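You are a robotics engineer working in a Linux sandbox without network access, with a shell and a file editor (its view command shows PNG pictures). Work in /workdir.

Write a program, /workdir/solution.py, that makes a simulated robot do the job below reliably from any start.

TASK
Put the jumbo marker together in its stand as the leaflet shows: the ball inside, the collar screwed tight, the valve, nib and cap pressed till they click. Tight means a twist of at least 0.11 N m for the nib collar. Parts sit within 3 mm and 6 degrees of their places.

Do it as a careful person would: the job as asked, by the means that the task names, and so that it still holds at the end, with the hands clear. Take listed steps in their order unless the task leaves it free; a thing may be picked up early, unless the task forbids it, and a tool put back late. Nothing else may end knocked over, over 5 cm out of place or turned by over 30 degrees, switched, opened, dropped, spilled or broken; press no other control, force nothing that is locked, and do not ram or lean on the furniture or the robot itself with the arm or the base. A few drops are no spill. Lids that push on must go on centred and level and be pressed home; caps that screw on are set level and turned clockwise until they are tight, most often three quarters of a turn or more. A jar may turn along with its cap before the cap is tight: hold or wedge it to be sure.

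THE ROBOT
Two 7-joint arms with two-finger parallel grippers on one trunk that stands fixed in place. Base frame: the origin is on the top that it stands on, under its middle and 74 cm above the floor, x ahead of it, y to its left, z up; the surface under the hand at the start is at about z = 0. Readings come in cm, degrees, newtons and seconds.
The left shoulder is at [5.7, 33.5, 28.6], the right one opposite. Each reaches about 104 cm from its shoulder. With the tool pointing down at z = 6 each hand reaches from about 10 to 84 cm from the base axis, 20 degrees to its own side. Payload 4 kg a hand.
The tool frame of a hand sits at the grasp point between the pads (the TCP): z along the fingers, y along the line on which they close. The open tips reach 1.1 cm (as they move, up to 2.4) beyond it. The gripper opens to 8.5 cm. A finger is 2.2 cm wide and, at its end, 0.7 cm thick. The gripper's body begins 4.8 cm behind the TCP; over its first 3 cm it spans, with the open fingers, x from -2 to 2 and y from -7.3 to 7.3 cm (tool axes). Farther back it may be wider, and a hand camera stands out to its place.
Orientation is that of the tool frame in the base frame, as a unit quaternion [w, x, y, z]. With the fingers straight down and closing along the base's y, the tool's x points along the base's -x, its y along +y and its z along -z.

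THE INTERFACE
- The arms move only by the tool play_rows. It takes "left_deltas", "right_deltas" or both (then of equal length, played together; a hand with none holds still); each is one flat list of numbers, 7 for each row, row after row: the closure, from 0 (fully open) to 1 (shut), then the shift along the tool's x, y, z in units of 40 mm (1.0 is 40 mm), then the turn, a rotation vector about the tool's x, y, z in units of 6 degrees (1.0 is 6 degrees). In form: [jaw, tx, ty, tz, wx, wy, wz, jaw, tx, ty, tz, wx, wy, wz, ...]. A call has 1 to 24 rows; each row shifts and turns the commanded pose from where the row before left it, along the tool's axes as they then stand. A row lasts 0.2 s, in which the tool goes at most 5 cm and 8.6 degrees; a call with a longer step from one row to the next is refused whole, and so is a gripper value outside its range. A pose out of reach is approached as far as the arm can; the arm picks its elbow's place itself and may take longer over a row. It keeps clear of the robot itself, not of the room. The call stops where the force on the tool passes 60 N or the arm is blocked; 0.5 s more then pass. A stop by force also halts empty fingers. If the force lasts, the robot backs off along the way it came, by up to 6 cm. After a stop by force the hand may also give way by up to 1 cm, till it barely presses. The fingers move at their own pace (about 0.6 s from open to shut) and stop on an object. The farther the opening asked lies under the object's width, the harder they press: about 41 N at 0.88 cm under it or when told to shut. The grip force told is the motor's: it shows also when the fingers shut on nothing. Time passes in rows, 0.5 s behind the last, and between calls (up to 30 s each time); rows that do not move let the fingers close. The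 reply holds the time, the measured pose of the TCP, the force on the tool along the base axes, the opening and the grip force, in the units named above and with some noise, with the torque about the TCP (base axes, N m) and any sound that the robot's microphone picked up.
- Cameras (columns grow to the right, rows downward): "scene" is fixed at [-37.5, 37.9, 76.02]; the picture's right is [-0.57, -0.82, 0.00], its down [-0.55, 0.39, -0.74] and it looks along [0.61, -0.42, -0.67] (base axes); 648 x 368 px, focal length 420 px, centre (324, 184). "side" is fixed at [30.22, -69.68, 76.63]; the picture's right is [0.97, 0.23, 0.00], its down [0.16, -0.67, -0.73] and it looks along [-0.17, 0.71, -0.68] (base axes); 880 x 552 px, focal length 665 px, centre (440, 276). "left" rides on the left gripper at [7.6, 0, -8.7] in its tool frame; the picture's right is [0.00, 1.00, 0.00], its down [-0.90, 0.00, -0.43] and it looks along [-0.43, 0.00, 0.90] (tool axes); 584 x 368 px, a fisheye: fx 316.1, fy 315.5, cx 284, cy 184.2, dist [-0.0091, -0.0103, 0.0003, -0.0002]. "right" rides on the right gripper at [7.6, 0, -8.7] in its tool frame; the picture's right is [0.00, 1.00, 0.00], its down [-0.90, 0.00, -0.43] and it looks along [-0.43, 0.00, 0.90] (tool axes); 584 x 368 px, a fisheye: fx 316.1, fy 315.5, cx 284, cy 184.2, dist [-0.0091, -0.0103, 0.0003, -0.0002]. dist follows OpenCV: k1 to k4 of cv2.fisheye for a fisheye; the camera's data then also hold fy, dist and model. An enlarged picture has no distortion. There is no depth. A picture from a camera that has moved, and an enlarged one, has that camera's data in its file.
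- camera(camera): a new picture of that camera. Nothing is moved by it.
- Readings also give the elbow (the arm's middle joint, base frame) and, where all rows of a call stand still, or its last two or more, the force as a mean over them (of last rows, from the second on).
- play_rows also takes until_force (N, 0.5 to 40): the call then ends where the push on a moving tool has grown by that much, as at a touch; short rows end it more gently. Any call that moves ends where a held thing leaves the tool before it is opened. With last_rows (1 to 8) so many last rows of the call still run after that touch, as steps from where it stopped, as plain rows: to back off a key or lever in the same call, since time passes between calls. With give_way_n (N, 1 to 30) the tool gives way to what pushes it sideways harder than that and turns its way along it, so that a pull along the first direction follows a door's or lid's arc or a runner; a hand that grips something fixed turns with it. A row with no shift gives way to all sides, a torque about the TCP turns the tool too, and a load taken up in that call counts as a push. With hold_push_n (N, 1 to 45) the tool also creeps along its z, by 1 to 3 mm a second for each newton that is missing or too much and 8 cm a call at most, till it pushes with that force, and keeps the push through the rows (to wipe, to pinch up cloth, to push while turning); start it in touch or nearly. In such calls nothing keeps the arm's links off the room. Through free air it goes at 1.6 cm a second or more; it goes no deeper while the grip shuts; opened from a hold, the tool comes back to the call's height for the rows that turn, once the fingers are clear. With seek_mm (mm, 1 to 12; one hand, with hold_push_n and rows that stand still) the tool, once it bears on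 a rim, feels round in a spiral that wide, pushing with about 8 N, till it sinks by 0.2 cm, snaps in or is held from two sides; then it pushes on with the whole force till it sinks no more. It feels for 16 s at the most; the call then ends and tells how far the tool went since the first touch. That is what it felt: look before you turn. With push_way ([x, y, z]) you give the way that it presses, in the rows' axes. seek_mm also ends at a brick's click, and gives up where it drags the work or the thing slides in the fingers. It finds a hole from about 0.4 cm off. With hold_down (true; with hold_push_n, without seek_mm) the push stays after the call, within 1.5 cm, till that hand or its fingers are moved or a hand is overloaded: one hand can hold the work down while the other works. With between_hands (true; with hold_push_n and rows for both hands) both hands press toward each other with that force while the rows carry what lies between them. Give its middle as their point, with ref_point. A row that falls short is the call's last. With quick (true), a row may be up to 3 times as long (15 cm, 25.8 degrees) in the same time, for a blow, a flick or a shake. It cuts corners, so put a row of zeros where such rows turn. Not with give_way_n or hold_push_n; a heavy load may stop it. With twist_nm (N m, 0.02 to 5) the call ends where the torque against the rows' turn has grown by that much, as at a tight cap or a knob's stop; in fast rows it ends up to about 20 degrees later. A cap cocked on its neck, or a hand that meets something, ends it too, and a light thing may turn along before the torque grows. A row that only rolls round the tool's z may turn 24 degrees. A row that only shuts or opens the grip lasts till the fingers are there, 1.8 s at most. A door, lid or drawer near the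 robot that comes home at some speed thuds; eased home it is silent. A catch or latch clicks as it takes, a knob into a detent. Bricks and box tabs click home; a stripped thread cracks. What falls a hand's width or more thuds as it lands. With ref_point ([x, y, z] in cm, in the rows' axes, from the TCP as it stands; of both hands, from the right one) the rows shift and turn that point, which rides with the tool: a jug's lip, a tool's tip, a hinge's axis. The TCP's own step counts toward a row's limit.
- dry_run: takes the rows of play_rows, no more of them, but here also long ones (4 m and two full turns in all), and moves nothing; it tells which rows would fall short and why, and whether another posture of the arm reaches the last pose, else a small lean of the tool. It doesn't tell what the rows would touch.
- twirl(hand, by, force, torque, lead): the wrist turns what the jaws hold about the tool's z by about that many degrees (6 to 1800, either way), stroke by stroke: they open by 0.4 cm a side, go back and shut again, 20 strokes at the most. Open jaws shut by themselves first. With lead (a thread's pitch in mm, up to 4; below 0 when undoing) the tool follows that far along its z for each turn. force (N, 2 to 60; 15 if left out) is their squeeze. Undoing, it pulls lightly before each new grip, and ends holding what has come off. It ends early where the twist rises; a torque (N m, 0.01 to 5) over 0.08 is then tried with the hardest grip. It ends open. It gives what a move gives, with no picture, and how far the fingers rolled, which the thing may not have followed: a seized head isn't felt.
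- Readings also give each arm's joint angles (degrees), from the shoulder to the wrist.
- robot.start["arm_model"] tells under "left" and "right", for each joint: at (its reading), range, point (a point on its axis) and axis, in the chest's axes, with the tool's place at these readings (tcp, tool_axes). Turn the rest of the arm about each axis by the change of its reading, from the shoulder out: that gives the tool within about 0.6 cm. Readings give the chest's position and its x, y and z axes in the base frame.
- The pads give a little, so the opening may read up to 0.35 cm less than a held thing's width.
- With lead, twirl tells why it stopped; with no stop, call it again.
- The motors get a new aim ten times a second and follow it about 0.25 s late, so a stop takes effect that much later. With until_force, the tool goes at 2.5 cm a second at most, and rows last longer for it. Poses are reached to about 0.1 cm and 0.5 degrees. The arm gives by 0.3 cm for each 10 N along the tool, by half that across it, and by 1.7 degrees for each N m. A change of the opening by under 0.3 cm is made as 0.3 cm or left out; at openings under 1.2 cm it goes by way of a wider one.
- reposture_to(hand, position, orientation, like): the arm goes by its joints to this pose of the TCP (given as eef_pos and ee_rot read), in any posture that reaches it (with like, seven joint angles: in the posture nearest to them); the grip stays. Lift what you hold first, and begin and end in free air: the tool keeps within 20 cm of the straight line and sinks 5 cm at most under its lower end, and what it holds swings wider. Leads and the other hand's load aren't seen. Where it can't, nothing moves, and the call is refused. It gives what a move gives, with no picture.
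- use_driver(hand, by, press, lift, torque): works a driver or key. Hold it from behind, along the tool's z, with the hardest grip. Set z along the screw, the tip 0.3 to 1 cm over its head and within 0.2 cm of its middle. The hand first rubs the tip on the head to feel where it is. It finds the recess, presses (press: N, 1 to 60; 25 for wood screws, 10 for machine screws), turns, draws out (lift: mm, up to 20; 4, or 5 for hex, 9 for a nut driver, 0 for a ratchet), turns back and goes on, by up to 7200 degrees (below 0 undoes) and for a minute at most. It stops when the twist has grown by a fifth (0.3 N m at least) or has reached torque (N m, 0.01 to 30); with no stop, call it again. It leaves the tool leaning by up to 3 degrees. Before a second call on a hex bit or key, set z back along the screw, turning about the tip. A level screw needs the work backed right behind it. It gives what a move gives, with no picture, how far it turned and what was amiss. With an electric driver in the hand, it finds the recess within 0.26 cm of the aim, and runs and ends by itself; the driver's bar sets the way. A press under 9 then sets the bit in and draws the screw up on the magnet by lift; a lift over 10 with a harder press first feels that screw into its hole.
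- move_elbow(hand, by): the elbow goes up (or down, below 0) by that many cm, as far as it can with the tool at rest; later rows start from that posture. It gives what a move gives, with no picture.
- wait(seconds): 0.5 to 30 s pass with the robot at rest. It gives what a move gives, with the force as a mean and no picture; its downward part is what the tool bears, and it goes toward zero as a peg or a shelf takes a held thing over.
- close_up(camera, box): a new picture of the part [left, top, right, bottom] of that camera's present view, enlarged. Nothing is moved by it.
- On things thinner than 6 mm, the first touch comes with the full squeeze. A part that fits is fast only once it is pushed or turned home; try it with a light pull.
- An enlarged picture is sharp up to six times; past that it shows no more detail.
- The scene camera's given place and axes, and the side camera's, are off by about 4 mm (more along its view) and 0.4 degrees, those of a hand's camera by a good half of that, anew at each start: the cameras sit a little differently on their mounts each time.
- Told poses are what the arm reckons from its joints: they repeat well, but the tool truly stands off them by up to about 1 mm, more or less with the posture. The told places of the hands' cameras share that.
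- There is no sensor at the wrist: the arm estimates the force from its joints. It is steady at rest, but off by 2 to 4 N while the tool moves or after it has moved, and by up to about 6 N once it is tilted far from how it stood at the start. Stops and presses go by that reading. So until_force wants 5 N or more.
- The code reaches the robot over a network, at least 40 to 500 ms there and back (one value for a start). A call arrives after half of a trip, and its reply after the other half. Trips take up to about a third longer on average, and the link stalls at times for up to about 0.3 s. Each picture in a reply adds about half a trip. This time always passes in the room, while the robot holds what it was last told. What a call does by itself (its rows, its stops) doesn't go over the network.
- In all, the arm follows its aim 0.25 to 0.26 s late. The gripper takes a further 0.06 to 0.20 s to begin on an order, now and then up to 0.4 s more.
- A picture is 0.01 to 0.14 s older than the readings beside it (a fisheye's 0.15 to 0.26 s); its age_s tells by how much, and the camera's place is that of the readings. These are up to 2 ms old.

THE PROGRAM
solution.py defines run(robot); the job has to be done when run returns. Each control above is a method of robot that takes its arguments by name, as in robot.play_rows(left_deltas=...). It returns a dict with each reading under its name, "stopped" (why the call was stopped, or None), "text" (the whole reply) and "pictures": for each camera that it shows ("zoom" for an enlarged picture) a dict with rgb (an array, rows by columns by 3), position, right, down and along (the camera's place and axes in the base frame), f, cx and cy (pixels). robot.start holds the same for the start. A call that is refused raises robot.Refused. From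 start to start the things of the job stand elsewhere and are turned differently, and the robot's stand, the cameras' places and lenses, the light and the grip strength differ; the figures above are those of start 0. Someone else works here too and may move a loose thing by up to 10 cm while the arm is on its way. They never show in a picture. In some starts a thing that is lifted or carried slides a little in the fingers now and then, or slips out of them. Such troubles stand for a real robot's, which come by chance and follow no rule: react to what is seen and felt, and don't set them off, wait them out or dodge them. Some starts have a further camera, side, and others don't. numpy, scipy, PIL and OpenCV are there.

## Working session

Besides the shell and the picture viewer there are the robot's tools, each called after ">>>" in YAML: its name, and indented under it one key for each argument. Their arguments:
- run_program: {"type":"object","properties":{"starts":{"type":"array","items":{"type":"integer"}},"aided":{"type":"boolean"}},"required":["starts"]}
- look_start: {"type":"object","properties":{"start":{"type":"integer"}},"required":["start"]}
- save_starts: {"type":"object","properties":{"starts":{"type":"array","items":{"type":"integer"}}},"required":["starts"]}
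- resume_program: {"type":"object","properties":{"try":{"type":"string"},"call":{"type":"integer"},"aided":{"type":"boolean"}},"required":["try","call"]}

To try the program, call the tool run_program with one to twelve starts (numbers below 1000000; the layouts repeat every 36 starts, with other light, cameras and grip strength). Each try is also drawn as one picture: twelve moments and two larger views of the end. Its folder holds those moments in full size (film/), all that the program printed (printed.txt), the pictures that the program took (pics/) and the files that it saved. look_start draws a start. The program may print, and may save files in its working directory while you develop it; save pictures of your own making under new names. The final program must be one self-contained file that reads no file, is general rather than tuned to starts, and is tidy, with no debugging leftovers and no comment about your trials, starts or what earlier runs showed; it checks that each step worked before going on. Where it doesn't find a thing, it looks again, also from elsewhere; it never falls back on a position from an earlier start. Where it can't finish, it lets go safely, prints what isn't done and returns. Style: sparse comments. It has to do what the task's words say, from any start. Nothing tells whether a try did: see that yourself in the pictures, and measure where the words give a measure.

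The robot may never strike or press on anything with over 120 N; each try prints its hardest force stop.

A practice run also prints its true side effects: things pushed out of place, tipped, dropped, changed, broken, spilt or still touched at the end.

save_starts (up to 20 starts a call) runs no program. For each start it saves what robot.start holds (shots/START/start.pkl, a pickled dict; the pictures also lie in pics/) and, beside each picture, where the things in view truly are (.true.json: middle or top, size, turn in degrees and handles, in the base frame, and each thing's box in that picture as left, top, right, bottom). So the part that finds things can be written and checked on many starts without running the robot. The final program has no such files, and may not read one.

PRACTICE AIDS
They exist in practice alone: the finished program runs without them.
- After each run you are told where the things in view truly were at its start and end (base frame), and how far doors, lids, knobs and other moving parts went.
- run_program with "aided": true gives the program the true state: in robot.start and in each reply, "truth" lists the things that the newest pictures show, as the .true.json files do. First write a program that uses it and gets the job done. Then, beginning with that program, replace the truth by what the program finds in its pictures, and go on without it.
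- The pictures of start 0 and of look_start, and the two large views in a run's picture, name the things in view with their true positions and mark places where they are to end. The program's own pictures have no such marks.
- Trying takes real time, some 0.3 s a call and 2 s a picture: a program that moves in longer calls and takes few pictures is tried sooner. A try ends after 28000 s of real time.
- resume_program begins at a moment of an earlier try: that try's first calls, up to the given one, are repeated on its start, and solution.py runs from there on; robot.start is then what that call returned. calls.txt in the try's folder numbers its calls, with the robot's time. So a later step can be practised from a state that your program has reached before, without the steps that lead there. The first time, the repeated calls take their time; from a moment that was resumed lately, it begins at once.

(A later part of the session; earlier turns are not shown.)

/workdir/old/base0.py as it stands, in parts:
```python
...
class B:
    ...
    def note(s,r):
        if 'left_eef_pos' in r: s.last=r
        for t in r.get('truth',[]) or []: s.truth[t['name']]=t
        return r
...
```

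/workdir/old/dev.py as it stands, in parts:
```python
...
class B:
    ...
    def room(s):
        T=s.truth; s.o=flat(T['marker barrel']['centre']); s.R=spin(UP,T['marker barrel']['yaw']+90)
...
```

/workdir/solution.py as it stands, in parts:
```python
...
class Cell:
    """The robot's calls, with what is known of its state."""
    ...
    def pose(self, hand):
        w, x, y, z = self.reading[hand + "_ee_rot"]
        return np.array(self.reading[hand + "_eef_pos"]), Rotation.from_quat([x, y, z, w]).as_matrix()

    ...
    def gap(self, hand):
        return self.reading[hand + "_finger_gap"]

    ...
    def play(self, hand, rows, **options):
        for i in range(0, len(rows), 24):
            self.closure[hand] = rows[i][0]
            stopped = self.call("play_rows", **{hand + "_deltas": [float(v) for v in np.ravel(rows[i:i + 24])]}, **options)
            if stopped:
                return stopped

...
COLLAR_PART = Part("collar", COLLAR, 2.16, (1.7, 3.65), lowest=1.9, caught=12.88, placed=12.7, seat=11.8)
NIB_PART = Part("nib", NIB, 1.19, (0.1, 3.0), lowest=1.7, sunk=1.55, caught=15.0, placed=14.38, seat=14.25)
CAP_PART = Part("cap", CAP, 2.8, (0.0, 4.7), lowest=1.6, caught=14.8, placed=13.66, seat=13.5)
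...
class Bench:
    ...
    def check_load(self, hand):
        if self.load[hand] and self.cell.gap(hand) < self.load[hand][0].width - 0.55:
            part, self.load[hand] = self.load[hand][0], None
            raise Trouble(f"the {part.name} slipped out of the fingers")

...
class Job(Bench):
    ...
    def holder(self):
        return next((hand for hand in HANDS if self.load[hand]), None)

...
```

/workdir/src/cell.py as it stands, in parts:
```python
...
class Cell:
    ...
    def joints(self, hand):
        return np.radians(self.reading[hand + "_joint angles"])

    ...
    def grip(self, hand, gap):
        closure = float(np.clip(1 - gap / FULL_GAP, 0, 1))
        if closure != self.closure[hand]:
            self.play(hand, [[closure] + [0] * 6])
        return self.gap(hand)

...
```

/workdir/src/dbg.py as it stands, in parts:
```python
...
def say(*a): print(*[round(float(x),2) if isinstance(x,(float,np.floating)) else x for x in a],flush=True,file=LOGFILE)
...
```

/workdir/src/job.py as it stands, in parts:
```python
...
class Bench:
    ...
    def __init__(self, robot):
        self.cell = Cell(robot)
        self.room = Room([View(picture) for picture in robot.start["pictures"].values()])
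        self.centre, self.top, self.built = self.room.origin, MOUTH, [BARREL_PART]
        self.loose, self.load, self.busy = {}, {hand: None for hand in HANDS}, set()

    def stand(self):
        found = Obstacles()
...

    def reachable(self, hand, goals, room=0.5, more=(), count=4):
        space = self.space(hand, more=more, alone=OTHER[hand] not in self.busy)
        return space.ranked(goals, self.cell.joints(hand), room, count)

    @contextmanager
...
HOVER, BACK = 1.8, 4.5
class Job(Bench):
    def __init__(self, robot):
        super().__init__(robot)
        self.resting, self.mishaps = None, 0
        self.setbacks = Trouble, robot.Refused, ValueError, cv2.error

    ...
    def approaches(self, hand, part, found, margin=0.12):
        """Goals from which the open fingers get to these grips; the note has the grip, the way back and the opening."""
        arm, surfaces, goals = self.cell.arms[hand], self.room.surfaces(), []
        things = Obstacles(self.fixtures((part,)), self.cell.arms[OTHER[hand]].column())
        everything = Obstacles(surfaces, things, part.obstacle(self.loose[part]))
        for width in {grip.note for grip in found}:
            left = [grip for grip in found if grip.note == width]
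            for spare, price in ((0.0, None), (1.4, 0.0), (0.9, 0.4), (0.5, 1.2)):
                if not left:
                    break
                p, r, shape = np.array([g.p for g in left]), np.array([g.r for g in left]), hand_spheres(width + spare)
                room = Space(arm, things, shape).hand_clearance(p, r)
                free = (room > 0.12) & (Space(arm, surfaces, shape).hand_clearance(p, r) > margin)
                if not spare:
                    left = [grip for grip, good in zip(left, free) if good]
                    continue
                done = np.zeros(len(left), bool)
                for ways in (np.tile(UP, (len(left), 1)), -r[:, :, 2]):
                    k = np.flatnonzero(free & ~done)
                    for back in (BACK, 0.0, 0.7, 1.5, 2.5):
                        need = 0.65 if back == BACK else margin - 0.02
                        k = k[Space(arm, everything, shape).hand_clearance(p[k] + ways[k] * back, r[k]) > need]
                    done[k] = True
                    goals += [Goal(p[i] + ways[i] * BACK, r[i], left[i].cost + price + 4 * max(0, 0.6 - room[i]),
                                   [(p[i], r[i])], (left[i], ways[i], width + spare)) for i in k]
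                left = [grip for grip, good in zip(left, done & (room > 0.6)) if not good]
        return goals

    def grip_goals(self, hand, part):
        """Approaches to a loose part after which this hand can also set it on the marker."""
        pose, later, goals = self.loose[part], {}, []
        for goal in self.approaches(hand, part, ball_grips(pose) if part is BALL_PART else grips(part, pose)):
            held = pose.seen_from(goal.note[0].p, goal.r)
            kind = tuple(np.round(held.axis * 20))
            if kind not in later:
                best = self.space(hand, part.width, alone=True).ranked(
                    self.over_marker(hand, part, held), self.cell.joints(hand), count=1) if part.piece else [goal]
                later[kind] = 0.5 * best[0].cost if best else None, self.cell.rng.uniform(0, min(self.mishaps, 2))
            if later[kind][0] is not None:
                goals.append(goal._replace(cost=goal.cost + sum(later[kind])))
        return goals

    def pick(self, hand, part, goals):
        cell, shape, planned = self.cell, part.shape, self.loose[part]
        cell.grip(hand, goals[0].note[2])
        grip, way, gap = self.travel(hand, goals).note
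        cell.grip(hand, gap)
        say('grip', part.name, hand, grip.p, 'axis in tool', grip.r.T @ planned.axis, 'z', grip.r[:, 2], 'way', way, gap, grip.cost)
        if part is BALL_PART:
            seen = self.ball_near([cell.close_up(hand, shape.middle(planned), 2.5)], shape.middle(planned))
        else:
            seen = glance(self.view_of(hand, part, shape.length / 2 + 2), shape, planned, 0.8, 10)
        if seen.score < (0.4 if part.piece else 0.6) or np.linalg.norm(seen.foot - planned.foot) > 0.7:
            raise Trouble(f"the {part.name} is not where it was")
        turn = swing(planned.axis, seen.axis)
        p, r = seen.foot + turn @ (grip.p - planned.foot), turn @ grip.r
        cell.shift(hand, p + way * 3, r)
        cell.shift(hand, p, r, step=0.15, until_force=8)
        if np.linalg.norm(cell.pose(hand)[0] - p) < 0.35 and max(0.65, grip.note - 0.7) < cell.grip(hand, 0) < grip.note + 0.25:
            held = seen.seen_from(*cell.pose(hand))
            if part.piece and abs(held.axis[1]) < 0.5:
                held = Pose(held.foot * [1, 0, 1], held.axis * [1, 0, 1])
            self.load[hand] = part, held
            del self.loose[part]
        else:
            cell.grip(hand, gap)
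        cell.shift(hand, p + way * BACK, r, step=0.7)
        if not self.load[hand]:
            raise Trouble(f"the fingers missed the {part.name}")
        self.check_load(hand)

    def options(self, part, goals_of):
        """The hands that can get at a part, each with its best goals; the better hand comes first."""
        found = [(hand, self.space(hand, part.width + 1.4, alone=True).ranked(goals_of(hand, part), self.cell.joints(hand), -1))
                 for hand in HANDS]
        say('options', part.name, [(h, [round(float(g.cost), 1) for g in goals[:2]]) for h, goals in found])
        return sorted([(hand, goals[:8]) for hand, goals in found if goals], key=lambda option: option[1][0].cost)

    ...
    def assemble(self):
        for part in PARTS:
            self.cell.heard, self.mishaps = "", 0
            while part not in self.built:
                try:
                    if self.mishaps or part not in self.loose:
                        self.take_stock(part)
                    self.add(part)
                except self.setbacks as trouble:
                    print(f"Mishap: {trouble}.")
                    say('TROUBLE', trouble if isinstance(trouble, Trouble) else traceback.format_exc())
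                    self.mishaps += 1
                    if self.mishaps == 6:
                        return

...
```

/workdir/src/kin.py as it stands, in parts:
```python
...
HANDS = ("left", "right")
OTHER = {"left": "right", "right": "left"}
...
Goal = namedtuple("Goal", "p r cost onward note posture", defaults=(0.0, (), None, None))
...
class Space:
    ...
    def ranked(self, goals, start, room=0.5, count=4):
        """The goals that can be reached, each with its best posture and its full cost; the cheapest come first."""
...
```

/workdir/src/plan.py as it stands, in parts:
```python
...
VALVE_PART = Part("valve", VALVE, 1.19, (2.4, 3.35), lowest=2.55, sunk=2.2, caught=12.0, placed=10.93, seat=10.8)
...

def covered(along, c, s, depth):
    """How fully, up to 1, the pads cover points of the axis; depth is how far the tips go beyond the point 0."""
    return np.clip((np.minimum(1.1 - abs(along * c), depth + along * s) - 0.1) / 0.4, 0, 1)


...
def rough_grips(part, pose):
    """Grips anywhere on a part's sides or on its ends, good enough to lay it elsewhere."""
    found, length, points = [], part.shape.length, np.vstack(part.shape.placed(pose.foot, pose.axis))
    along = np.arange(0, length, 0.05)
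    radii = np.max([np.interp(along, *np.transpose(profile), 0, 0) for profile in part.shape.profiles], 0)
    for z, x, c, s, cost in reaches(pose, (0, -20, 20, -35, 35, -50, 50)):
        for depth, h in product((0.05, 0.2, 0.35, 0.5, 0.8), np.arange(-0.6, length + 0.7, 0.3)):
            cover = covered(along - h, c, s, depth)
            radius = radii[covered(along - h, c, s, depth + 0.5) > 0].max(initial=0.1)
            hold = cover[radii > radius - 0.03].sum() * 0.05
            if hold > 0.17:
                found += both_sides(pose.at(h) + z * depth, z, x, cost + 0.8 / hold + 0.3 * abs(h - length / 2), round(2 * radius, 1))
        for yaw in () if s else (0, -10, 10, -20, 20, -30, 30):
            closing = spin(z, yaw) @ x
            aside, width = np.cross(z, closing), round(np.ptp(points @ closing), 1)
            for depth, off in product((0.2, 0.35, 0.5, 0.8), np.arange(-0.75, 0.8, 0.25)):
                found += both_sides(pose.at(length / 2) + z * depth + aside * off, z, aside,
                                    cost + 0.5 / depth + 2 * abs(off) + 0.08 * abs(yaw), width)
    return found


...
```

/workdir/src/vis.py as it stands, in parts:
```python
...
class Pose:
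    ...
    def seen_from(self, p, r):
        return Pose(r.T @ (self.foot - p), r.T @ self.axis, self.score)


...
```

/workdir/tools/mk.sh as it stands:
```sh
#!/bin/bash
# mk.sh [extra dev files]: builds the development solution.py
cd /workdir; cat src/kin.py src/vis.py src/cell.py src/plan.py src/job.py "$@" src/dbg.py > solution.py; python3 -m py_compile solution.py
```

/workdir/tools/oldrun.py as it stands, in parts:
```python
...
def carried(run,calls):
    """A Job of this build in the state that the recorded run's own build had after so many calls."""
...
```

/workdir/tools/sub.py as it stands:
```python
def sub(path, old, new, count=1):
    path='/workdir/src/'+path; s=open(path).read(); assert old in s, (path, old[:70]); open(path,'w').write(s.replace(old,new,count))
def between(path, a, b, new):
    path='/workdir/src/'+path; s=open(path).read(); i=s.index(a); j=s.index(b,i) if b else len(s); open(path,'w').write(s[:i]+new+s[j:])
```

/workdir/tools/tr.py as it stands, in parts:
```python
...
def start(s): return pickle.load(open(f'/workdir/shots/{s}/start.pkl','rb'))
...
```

View /tmp/a.png

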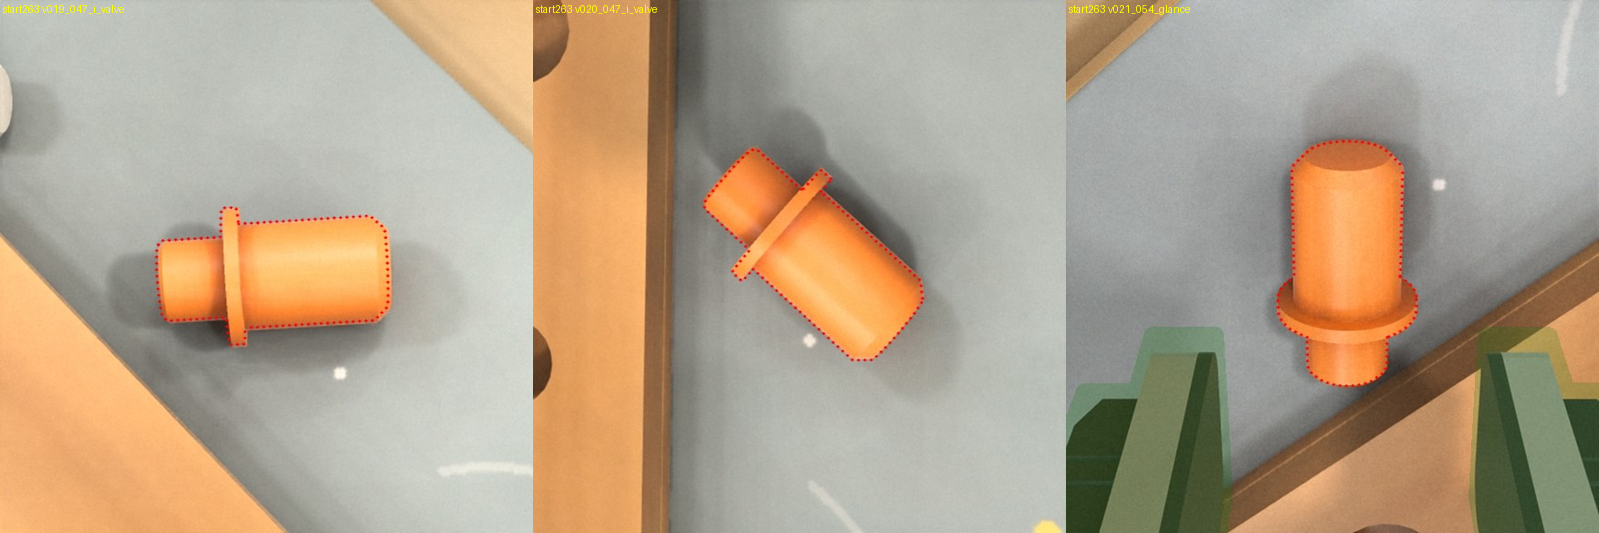

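```bash
cd /workdir && cat > /tmp/s.py <<'EOF'
exec(open('/workdir/tools/sub.py').read())
sub('plan.py','''def covered(along, c, s, depth):
    """How fully, up to 1, the pads cover points of the axis; depth is how far the tips go beyond the point 0."""
    return np.clip((np.minimum(1.1 - abs(along * c), depth + along * s) - 0.1) / 0.4, 0, 1)''',
'''def covered(along, c, s, depth, rim=0.1):
    """How fully, up to 1, the pads less a rim cover points of the axis; the tips go by depth beyond the point 0."""
    return np.clip((np.minimum(1.1 - abs(along * c), depth + along * s) - rim) / 0.4, 0, 1)''')
sub('plan.py','covered(along - h, c, s, depth + 0.5) > 0','covered(along - h, c, s, depth + 0.1, -0.28) > 0')
sub('job.py','''        self.loose, self.load, self.busy = {}, {hand: None for hand in HANDS}, set()
''','''        self.loose, self.load, self.busy = {}, {hand: None for hand in HANDS}, set()
        self.whim = np.zeros((3, 3))
''')
sub('job.py','''    def reachable(self, hand, goals, room=0.5, more=(), count=4):
        space = self.space(hand, more=more, alone=OTHER[hand] not in self.busy)
        return space.ranked(goals, self.cell.joints(hand), room, count)
''','''    def vary(self, by):
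        """Favours some turns of the tool at random, so that a second attempt differs from the first."""
        self.whim = self.cell.rng.normal(0, 0.3 * min(by, 3), (3, 3))

    def reachable(self, hand, goals, room=0.5, more=(), count=4, gap=None):
        space = self.space(hand, gap, more=more, alone=OTHER[hand] not in self.busy)
        goals = [goal._replace(cost=goal.cost + (self.whim * goal.r).sum()) for goal in goals]
        return space.ranked(goals, self.cell.joints(hand), room, count)
''')
sub('job.py','''        found = [(hand, self.space(hand, part.width + 1.4, alone=True).ranked(goals_of(hand, part), self.cell.joints(hand), -1))
                 for hand in HANDS]
''','''        found = [(hand, self.reachable(hand, goals_of(hand, part), -1, gap=part.width + 1.4)) for hand in HANDS]
''')
sub('job.py','''                later[kind] = 0.5 * best[0].cost if best else None, self.cell.rng.uniform(0, min(self.mishaps, 2))
            if later[kind][0] is not None:
                goals.append(goal._replace(cost=goal.cost + sum(later[kind])))''','''                later[kind] = 0.5 * best[0].cost if best else None
            if later[kind] is not None:
                goals.append(goal._replace(cost=goal.cost + later[kind]))''')
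sub('job.py','''        self.resting, self.mishaps = None, 0
''','''        self.resting, self.mishaps, self.tried = None, 0, []
''')
sub('job.py','''                    goals += [Goal(p[i] + ways[i] * BACK, r[i], left[i].cost + price + 4 * max(0, 0.6 - room[i]),
                                   [(p[i], r[i])], (left[i], ways[i], width + spare)) for i in k]''','''                    goals += [Goal(p[i] + ways[i] * BACK, r[i], left[i].cost + cost[i], [(p[i], r[i])],
                                   (left[i], ways[i], width + spare)) for i in k]''')
sub('job.py','''                done = np.zeros(len(left), bool)
''','''                cost = price + 4 * np.maximum(0, 0.6 - room) + sum(np.linalg.norm(p - old, axis=1) < 0.4 for old in self.tried)
                done = np.zeros(len(left), bool)
''')
sub('job.py','''        cell.grip(hand, gap)
        say('grip',''','''        self.tried.append(grip.p)
        cell.grip(hand, gap)
        say('grip',''')
sub('job.py','''                try:
                    if self.mishaps or''','''                try:
                    self.vary(self.mishaps)
                    if self.mishaps or''')
EOF
python3 /tmp/s.py; tools/mk.sh; cat > /tmp/e5.py <<'EOF'
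exec(open('/workdir/tools/lib.py').read()); exec(open('/workdir/tools/oldrun.py').read())
job=carried('031_start263',47); cell=job.cell; part=VALVE_PART
found=rough_grips(part,job.loose[part])
for k in range(4):
    job.vary(k)
    h,gs=job.options(part,lambda hand,_: job.approaches(hand,part,found))[0]; g=gs[0]; held=job.loose[part].seen_from(g.note[0].p,g.r); print(h,g.cost,held.foot,held.axis,g.note[0].note,g.note[2]); job.tried.append(g.note[0].p)
EOF
python3 /tmp/e5.py; grep -h -A6 '^grip' runs/03[01]_*/log.txt runs/029_*/log.txt | python3 -c "
import sys,re,collections
rows=collections.defaultdict(list)
for blk in sys.stdin.read().split('grip ')[1:]:
    m=re.match(r'(\w+) .*axis in tool \[(.*?)\].*\] (\S+) (\S+)',blk); g=re.search(r'gap (\S+) [1-9]\d\.',blk)
    if m and g: rows[(m.group(1),abs(float(m.group(2).split()[1]))>0.5)].append(float(g.group(1)))
for k,v in rows.items(): print(k,collections.Counter(round(x,1) for x in v))"
```

```text
tape ended at play_rows
options valve [('left', [3.7, 4.7]), ('right', [2.5, 3.1])]
right 2.493532998026166 [ 0.6  -0.    1.89] [-1. -0.  0.] 1.5 2.9
options valve [('left', [4.5, 4.5]), ('right', [2.5, 2.6])]
right 2.540844677364558 [-0.   -0.    1.89] [-1. -0.  0.] 1.5 2.9
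options valve [('left', [4.0, 5.2]), ('right', [2.6, 2.7])]
right 2.592196845886784 [-0.25 -0.    2.51] [ 0.82 -0.   -0.57] 1.5 2.9
options valve [('left', [4.1, 5.8]), ('right', [1.7, 1.7])]
right 1.7053730111074759 [0.28 0.   2.29] [-0.94  0.   -0.34] 1.5 2.9
('ball', False) Counter({1.2: 36})
('valve', False) Counter({1.2: 27, 1.1: 8, 2.0: 6, 1.6: 1})
('collar', False) Counter({2.2: 23, 2.1: 12, 2.8: 2})
('nib', True) Counter({3.1: 4, 3.2: 2, 3.3: 1})
('nib', False) Counter({1.0: 27, 1.1: 7, 0.0: 2})
('cap', False) Counter({2.7: 22, 2.8: 13})
('valve', True) Counter({3.4: 2, 3.5: 1})
```

```bash
cd /workdir && cat > src/x_drop.py <<'EOF'


# dev only: lets go of parts in mid-air to exercise the recovery
plain_hop, plain_init = Cell.hop, Job.__init__
STRESS = {}
def stress_init(self, robot):
    plain_init(self, robot)
    rng = np.random.default_rng(int(abs(sum(robot.start['left_eef_pos']) * 1000 + robot.start['pictures']['scene']['rgb'].sum())))
    STRESS.update(job=self, rng=rng, left={NIB_PART, CAP_PART, [VALVE_PART, COLLAR_PART, None][rng.integers(3)]})
def stress_hop(self, hand, goal, halvings=2):
    done = plain_hop(self, hand, goal, halvings)
    job = STRESS['job']; holder = job.holder()
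    if holder and job.load[holder][0] in STRESS['left'] and (holder != hand or STRESS['rng'].random() < 0.4):
        STRESS['left'].discard(job.load[holder][0])
        say('LET GO', job.load[holder][0].name, self.pose(holder)[0])
        self.grip(holder, self.gap(holder) + 1.0); self.play(holder, [[self.closure[holder]] + [0] * 6] * 3); self.grip(holder, 0)
        job.check_load(holder)
    return done
Cell.hop, Job.__init__ = stress_hop, stress_init
EOF
tools/mk.sh; cp solution.py old/sol_032.py; tools/mk.sh src/x_drop.py
```

```text
(no output)
```

>>> run_program:
  starts: [263,272,273,274,275,276,277,278,279,280]
  aided: true

```text
start 263: the program ran to its end; ended at 860 s after 371 calls; force stops 0; side effects: none; picture: runs/032_start263/film.png
truly, at the start (base frame, cm): mixing ball middle [28.4, 19.7, 2.9], turned -91.0 degrees; pump valve middle [21.3, 24.5, 2.1], turned 102.0 degrees; nib collar middle [26.8, -15.5, 2.5], turned 87.0 degrees; felt nib middle [14.5, 22.4, 1.8], turned 130.0 degrees; jumbo cap middle [24.8, -4.6, 2.6], turned -26.0 degrees; marker barrel middle [21.1, 4.8, 7.4], turned -91.0 degrees; jumbo marker leaflet middle [53.4, 12.9, 13.3], turned -88.0 degrees; marker stand middle [21.1, 4.8, 3.2], turned -91.0 degrees; marker parts board middle [25.1, 4.7, 0.6], turned -91.0 degrees; parts block middle [23.2, 19.8, 1.8], turned -91.0 degrees
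truly, at the end (base frame, cm): mixing ball middle [20.9, 4.7, 2.8], turned -73.0 degrees; pump valve middle [21.0, 4.8, 12.5], turned -76.0 degrees; nib collar middle [21.0, 4.8, 13.8], turned 77.0 degrees; felt nib middle [21.0, 4.8, 16.2], turned -35.0 degrees; jumbo cap middle [24.8, -4.6, 2.6], turned -26.0 degrees; gift box middle [53.0, -59.0, 36.6], turned -91.0 degrees; parts block middle [23.2, 19.8, 1.8], turned -91.0 degrees; jumbo marker leaflet middle [53.4, 12.9, 13.3], turned -88.0 degrees
Mishap: the valve slipped out of the fingers.
Mishap: the valve slipped out of the fingers.
Mishap: the nib slipped out of the fingers.
Mishap: the nib is not where it was.
Mishap: the nib is not where it was.
Mishap: the nib is not where it was.
Mishap: the nib is not where it was.
Mishap: the nib is not where it was.
Not done: nib, cap

start 272: the program ran to its end; ended at 1309 s after 574 calls; force stops 0; side effects: none; picture: runs/032_start272/film.png
truly, at the start (base frame, cm): mixing ball middle [27.3, 12.0, 2.9], turned -97.0 degrees; pump valve middle [23.6, 5.8, 2.1], turned 54.0 degrees; nib collar middle [13.8, -22.0, 2.5], turned 53.0 degrees; felt nib middle [25.0, 25.7, 0.6], turned 48.0 degrees; jumbo cap middle [22.7, -15.0, 2.6], turned 143.0 degrees; jumbo marker leaflet middle [49.4, 2.2, 13.3], turned -101.0 degrees; marker barrel middle [18.4, -2.1, 7.4], turned -97.0 degrees; parts block middle [22.1, 12.6, 1.8], turned -97.0 degrees; marker parts board middle [22.4, -2.5, 0.6], turned -97.0 degrees; marker stand middle [18.4, -2.1, 3.2], turned -97.0 degrees
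truly, at the end (base frame, cm): mixing ball middle [18.5, -2.0, 2.8], turned -104.0 degrees; pump valve middle [18.3, -2.0, 12.5], turned 60.0 degrees; nib collar middle [18.3, -2.0, 13.8], turned 83.0 degrees; felt nib middle [18.3, -2.0, 16.1], turned -42.0 degrees; jumbo cap middle [18.3, -2.0, 16.0], turned 81.0 degrees; gift box middle [43.5, -68.9, 36.6], turned -97.0 degrees; jumbo marker leaflet middle [49.4, 2.2, 13.3], turned -101.0 degrees; parts block middle [22.1, 12.6, 1.8], turned -97.0 degrees
Mishap: the collar slipped out of the fingers.
Mishap: the collar is not where it was.
Mishap: the collar is not where it was.
Mishap: the collar cannot be reached.
Mishap: the collar is not where it was.
Mishap: the nib slipped out of the fingers.
Mishap: the cap slipped out of the fingers.
The marker is put together.

start 273: the program ran to its end; ended at 1113 s after 453 calls; force stops 0; side effects: none; picture: runs/032_start273/film.png
truly, at the start (base frame, cm): mixing ball middle [22.7, 15.4, 2.9], turned -93.0 degrees; pump valve middle [12.6, 23.4, 2.2], turned -124.0 degrees; nib collar middle [25.2, -22.3, 2.5], turned 16.0 degrees; felt nib middle [20.8, 4.0, 1.8], turned -104.0 degrees; jumbo cap middle [15.3, -14.4, 2.6], turned -132.0 degrees; jumbo marker leaflet middle [49.2, 5.0, 13.3], turned -96.0 degrees; parts block middle [17.5, 15.7, 1.8], turned -93.0 degrees; gift box middle [43.5, -64.4, 36.6], turned -93.0 degrees; marker barrel middle [14.6, 0.8, 7.4], turned -93.0 degrees; marker parts board middle [18.6, 0.6, 0.6], turned -93.0 degrees; marker stand middle [14.6, 0.8, 3.2], turned -93.0 degrees
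truly, at the end (base frame, cm): mixing ball middle [14.6, 1.0, 2.8], turned -95.0 degrees; pump valve middle [14.7, 0.9, 12.5], turned 54.0 degrees; nib collar middle [14.7, 0.9, 13.8], turned 64.0 degrees; felt nib middle [14.7, 0.9, 16.1], turned 54.0 degrees; jumbo cap middle [14.7, 0.9, 16.0], turned -147.0 degrees; gift box middle [43.5, -64.4, 36.6], turned -93.0 degrees
Mishap: the valve slipped out of the fingers.
Mishap: the nib slipped out of the fingers.
Mishap: the cap slipped out of the fingers.
The marker is put together.

start 274: the program ran to its end; ended at 949 s after 393 calls; force stops 0; side effects: none; picture: runs/032_start274/film.png
truly, at the start (base frame, cm): mixing ball middle [27.7, 21.8, 2.9], turned -91.0 degrees; pump valve middle [12.8, 20.5, 2.1], turned -134.0 degrees; nib collar middle [18.1, -13.4, 2.5], turned -141.0 degrees; felt nib middle [24.2, -2.7, 1.8], turned -69.0 degrees; jumbo cap middle [29.2, -16.4, 2.6], turned 140.0 degrees; jumbo marker leaflet middle [51.0, 2.7, 13.3], turned -94.0 degrees; marker barrel middle [20.2, 6.9, 7.4], turned -91.0 degrees; parts block middle [22.5, 21.9, 1.8], turned -91.0 degrees; marker stand middle [20.2, 6.9, 3.2], turned -91.0 degrees; marker parts board middle [24.2, 6.9, 0.6], turned -91.0 degrees
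truly, at the end (base frame, cm): mixing ball middle [20.3, 7.2, 2.8], turned -92.0 degrees; pump valve middle [20.2, 7.0, 12.5], turned -64.0 degrees; nib collar middle [20.2, 7.0, 13.8], turned -96.0 degrees; felt nib middle [20.2, 7.0, 16.1], turned 100.0 degrees; jumbo cap middle [20.2, 7.0, 16.0], turned 61.0 degrees; gift box middle [51.6, -57.1, 36.6], turned -91.0 degrees; parts block middle [22.5, 21.9, 1.8], turned -91.0 degrees
truly, parts that move: window sash turns from 0 (shut) to 80 (open) degrees: 0 at the start, 0 to 0 on the way, 0 at the end
Mishap: the collar slipped out of the fingers.
Mishap: the nib is not where it was.
Mishap: the nib slipped out of the fingers.
Mishap: the cap slipped out of the fingers.
The marker is put together.

start 275: the program ran to its end; ended at 740 s after 343 calls; force stops 0; side effects: none; picture: runs/032_start275/film.png
truly, at the start (base frame, cm): mixing ball middle [20.8, 18.9, 2.9], turned -82.0 degrees; pump valve middle [15.2, 11.8, 2.2], turned -136.0 degrees; nib collar middle [14.7, -13.7, 2.5], turned -69.0 degrees; felt nib middle [11.2, 22.9, 1.8], turned 120.0 degrees; jumbo cap middle [15.3, -7.3, 2.6], turned -79.0 degrees; jumbo marker leaflet middle [48.2, 7.5, 13.3], turned -89.0 degrees; marker barrel middle [15.7, 3.0, 7.4], turned -82.0 degrees; marker parts board middle [19.7, 3.6, 0.6], turned -82.0 degrees
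truly, at the end (base frame, cm): mixing ball middle [15.7, 3.2, 2.8], turned -105.0 degrees; pump valve middle [15.8, 3.0, 12.5], turned -79.0 degrees; nib collar middle [15.8, 3.0, 13.8], turned 43.0 degrees; felt nib middle [15.8, 3.0, 16.1], turned 165.0 degrees; jumbo cap middle [15.8, 3.0, 16.0], turned 80.0 degrees; gift box middle [56.6, -55.5, 36.6], turned -82.0 degrees; daisy mug middle [54.1, -55.2, 3.7], turned -87.0 degrees
Mishap: the valve slipped out of the fingers.
Mishap: the nib slipped out of the fingers.
Mishap: the cap slipped out of the fingers.
The marker is put together.

start 276: the program ran to its end; ended at 917 s after 436 calls; force stops 0; side effects: none; picture: runs/032_start276/film.png
truly, at the start (base frame, cm): mixing ball middle [31.4, 16.8, 2.9], turned -100.0 degrees; pump valve middle [31.4, 28.7, 0.9], turned 74.0 degrees; nib collar middle [13.0, 17.6, 1.3], turned -128.0 degrees; felt nib middle [25.3, 21.8, 1.8], turned -103.0 degrees; jumbo cap middle [20.9, -17.1, 2.6], turned 91.0 degrees; jumbo marker leaflet middle [50.1, -9.6, 13.3], turned -101.0 degrees; marker barrel middle [21.6, 3.4, 7.4], turned -100.0 degrees; marker parts board middle [25.5, 2.6, 0.6], turned -100.0 degrees; marker stand middle [21.6, 3.4, 3.2], turned -100.0 degrees; parts block middle [26.2, 17.8, 1.8], turned -100.0 degrees
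truly, at the end (base frame, cm): mixing ball middle [21.8, 3.5, 2.8], turned -132.0 degrees; pump valve middle [21.6, 3.4, 12.5], turned -136.0 degrees; nib collar middle [21.6, 3.4, 13.8], turned -17.0 degrees; felt nib middle [21.6, 3.4, 16.1], turned 126.0 degrees; jumbo cap middle [21.6, 3.4, 16.0], turned 153.0 degrees; gift box middle [42.2, -64.9, 36.6], turned -100.0 degrees; parts block middle [26.2, 17.8, 1.8], turned -100.0 degrees
Mishap: the collar slipped out of the fingers.
Mishap: the nib slipped out of the fingers.
Mishap: the fingers missed the nib.
Mishap: the cap slipped out of the fingers.
Mishap: the cap slipped out of the fingers.
The marker is put together.

start 277: the program ran to its end; ended at 1317 s after 651 calls; force stops 0; side effects: none; picture: runs/032_start277/film.png
truly, at the start (base frame, cm): mixing ball middle [27.5, 20.2, 2.9], turned -95.0 degrees; pump valve middle [19.5, 15.6, 2.1], turned 67.0 degrees; nib collar middle [13.2, -3.6, 2.5], turned -78.0 degrees; felt nib middle [11.4, 27.2, 0.6], turned -99.0 degrees; jumbo cap middle [23.1, 13.2, 2.6], turned 74.0 degrees; jumbo marker leaflet middle [49.6, 8.1, 13.3], turned -96.0 degrees; marker barrel middle [19.1, 5.8, 7.4], turned -95.0 degrees; marker parts board middle [23.1, 5.5, 0.6], turned -95.0 degrees; marker stand middle [19.1, 5.8, 3.2], turned -95.0 degrees; parts block middle [22.3, 20.6, 1.8], turned -95.0 degrees
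truly, at the end (base frame, cm): pump valve middle [19.0, 5.7, 12.5], turned -56.0 degrees; nib collar middle [19.0, 5.7, 13.8], turned -146.0 degrees; felt nib middle [19.0, 5.7, 16.1], turned -19.0 degrees; jumbo cap middle [18.8, 7.4, 18.4], turned -27.0 degrees; gift box middle [46.2, -60.2, 36.6], turned -95.0 degrees; daisy mug middle [43.9, -59.4, 3.7], turned -100.0 degrees; parts block middle [22.3, 20.6, 1.8], turned -95.0 degrees
truly, parts that move: window handle turns from 0 (shut) to 90 (open) degrees: 0 at the start, 0 to 0 on the way, 0 at the end
Mishap: the collar slipped out of the fingers.
Mishap: the nib slipped out of the fingers.
Mishap: the cap slipped out of the fingers.
Mishap: the cap is not where it was.
Mishap: the cap is not to be seen.
Mishap: the cap is not to be seen.
Mishap: the cap is not where it was.
Mishap: the cap is not to be seen.
Not done: cap

start 278: the program ran to its end; ended at 1282 s after 596 calls; force stops 0; side effects: none; picture: runs/032_start278/film.png
truly, at the start (base frame, cm): mixing ball middle [20.6, 15.1, 2.9], turned -82.0 degrees; pump valve middle [21.9, -17.5, 2.1], turned -151.0 degrees; nib collar middle [24.2, -23.3, 2.5], turned -32.0 degrees; felt nib middle [23.3, 23.4, 1.8], turned 149.0 degrees; jumbo cap middle [19.8, -8.3, 2.6], turned 33.0 degrees; jumbo marker leaflet middle [47.0, 4.0, 13.3], turned -92.0 degrees; gift box middle [57.2, -58.8, 36.6], turned -82.0 degrees; marker barrel middle [15.7, -0.8, 7.4], turned -82.0 degrees; parts block middle [15.4, 14.3, 1.8], turned -82.0 degrees; marker parts board middle [19.6, -0.2, 0.6], turned -82.0 degrees; marker stand middle [15.7, -0.8, 3.2], turned -82.0 degrees
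truly, at the end (base frame, cm): mixing ball middle [15.9, -0.8, 2.8], turned -137.0 degrees; pump valve middle [15.7, -0.8, 12.5], turned 71.0 degrees; nib collar middle [15.7, -0.8, 13.8], turned -78.0 degrees; felt nib middle [5.3, -1.7, 0.6], turned -178.0 degrees; jumbo cap middle [19.8, -8.3, 2.6], turned 33.0 degrees; gift box middle [57.2, -58.8, 36.6], turned -82.0 degrees; jumbo marker leaflet middle [47.0, 4.0, 13.3], turned -92.0 degrees; daisy mug middle [54.7, -58.6, 3.7], turned -87.0 degrees; parts block middle [15.4, 14.3, 1.8], turned -81.0 degrees
truly, parts that move: window sash turns from 0 (shut) to 80 (open) degrees: 0 at the start, 0 to 0 on the way, 0 at the end
Mishap: the collar slipped out of the fingers.
Mishap: the nib slipped out of the fingers.
Mishap: the nib is not to be seen.
Mishap: the nib is not where it was.
Mishap: the nib is not to be seen.
Mishap: the nib is not to be seen.
Mishap: the nib is not to be seen.
Not done: nib, cap

start 279: the program ran to its end; ended at 776 s after 351 calls; force stops 0; side effects: none; picture: runs/032_start279/film.png
truly, at the start (base frame, cm): mixing ball middle [23.1, 9.2, 2.9], turned -81.0 degrees; pump valve middle [16.3, -15.2, 2.1], turned 169.0 degrees; nib collar middle [30.7, -37.6, 1.3], turned -144.0 degrees; felt nib middle [21.6, -13.4, 1.8], turned 111.0 degrees; jumbo cap middle [22.1, -19.7, 2.6], turned 158.0 degrees; gift box middle [60.9, -64.2, 36.6], turned -81.0 degrees; jumbo marker leaflet middle [47.5, 4.2, 13.3], turned -85.0 degrees; window handle middle [66.8, 9.9, 68.7], turned to 0.0 degrees (shut 0.0, open 90.0); marker barrel middle [18.5, -6.8, 7.4], turned -81.0 degrees
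truly, at the end (base frame, cm): mixing ball middle [18.5, -7.0, 2.8], turned -82.0 degrees; pump valve middle [18.6, -6.8, 12.5], turned 79.0 degrees; nib collar middle [18.6, -6.8, 13.8], turned 56.0 degrees; felt nib middle [18.6, -6.8, 16.1], turned -35.0 degrees; jumbo cap middle [18.6, -6.8, 16.0], turned 67.0 degrees; gift box middle [60.9, -64.2, 36.6], turned -81.0 degrees; parts block middle [18.0, 8.3, 1.8], turned -81.0 degrees; jumbo marker leaflet middle [47.5, 4.2, 13.3], turned -85.0 degrees
truly, parts that move: window handle turns from 0 (shut) to 90 (open) degrees: 0 at the start, 0 to 0 on the way, 0 at the end
Mishap: the nib slipped out of the fingers.
Mishap: the cap slipped out of the fingers.
The marker is put together.

start 280: the program ran to its end; ended at 721 s after 351 calls; force stops 0; side effects: none; picture: runs/032_start280/film.png
truly, at the start (base frame, cm): mixing ball middle [31.8, 12.1, 2.9], turned -104.0 degrees; pump valve middle [27.1, 19.5, 2.2], turned 64.0 degrees; nib collar middle [19.8, -33.7, 1.3], turned 63.0 degrees; felt nib middle [23.5, 9.8, 1.8], turned 114.0 degrees; jumbo cap middle [9.6, -27.0, 1.4], turned 30.0 degrees; marker barrel middle [21.1, -0.6, 7.4], turned -104.0 degrees; jumbo marker leaflet middle [52.0, -6.5, 13.3], turned -99.0 degrees; parts block middle [26.8, 13.4, 1.8], turned -104.0 degrees; marker stand middle [21.1, -0.6, 3.2], turned -104.0 degrees; marker parts board middle [25.0, -1.6, 0.6], turned -104.0 degrees
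truly, at the end (base frame, cm): mixing ball middle [21.4, -0.6, 2.8], turned -143.0 degrees; pump valve middle [21.2, -0.6, 12.5], turned 23.0 degrees; nib collar middle [21.2, -0.6, 13.8], turned 75.0 degrees; felt nib middle [21.2, -0.6, 16.1], turned 65.0 degrees; jumbo cap middle [21.2, -0.6, 16.0], turned -124.0 degrees; gift box middle [37.1, -70.2, 36.6], turned -104.0 degrees
truly, parts that move: window sash turns from 0 (shut) to 80 (open) degrees: 0 at the start, 0 to 0 on the way, 0 at the end
Mishap: the nib slipped out of the fingers.
Mishap: the cap slipped out of the fingers.
The marker is put together.
```

```bash
cd /workdir && ls && ls runs | tail -20 && wc -l src/*.py && cat tools/mk.sh
```

```text
__pycache__
data
old
pics
runs
shots
solution.py
src
start0
tools
031_start262
031_start263
031_start264
031_start265
031_start266
031_start267
031_start268
031_start269
031_start270
031_start271
032_start263
032_start272
032_start273
032_start274
032_start275
032_start276
032_start277
032_start278
032_start279
032_start280
   195 src/cell.py
    60 src/dbg.py
   763 src/job.py
   341 src/kin.py
   127 src/plan.py
   414 src/vis.py
    21 src/x_ball.py
    19 src/x_drop.py
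  1940 total
#!/bin/bash
# mk.sh [extra dev files]: builds the development solution.py
cd /workdir; cat src/kin.py src/vis.py src/cell.py src/plan.py src/job.py "$@" src/dbg.py > solution.py; python3 -m py_compile solution.py
```

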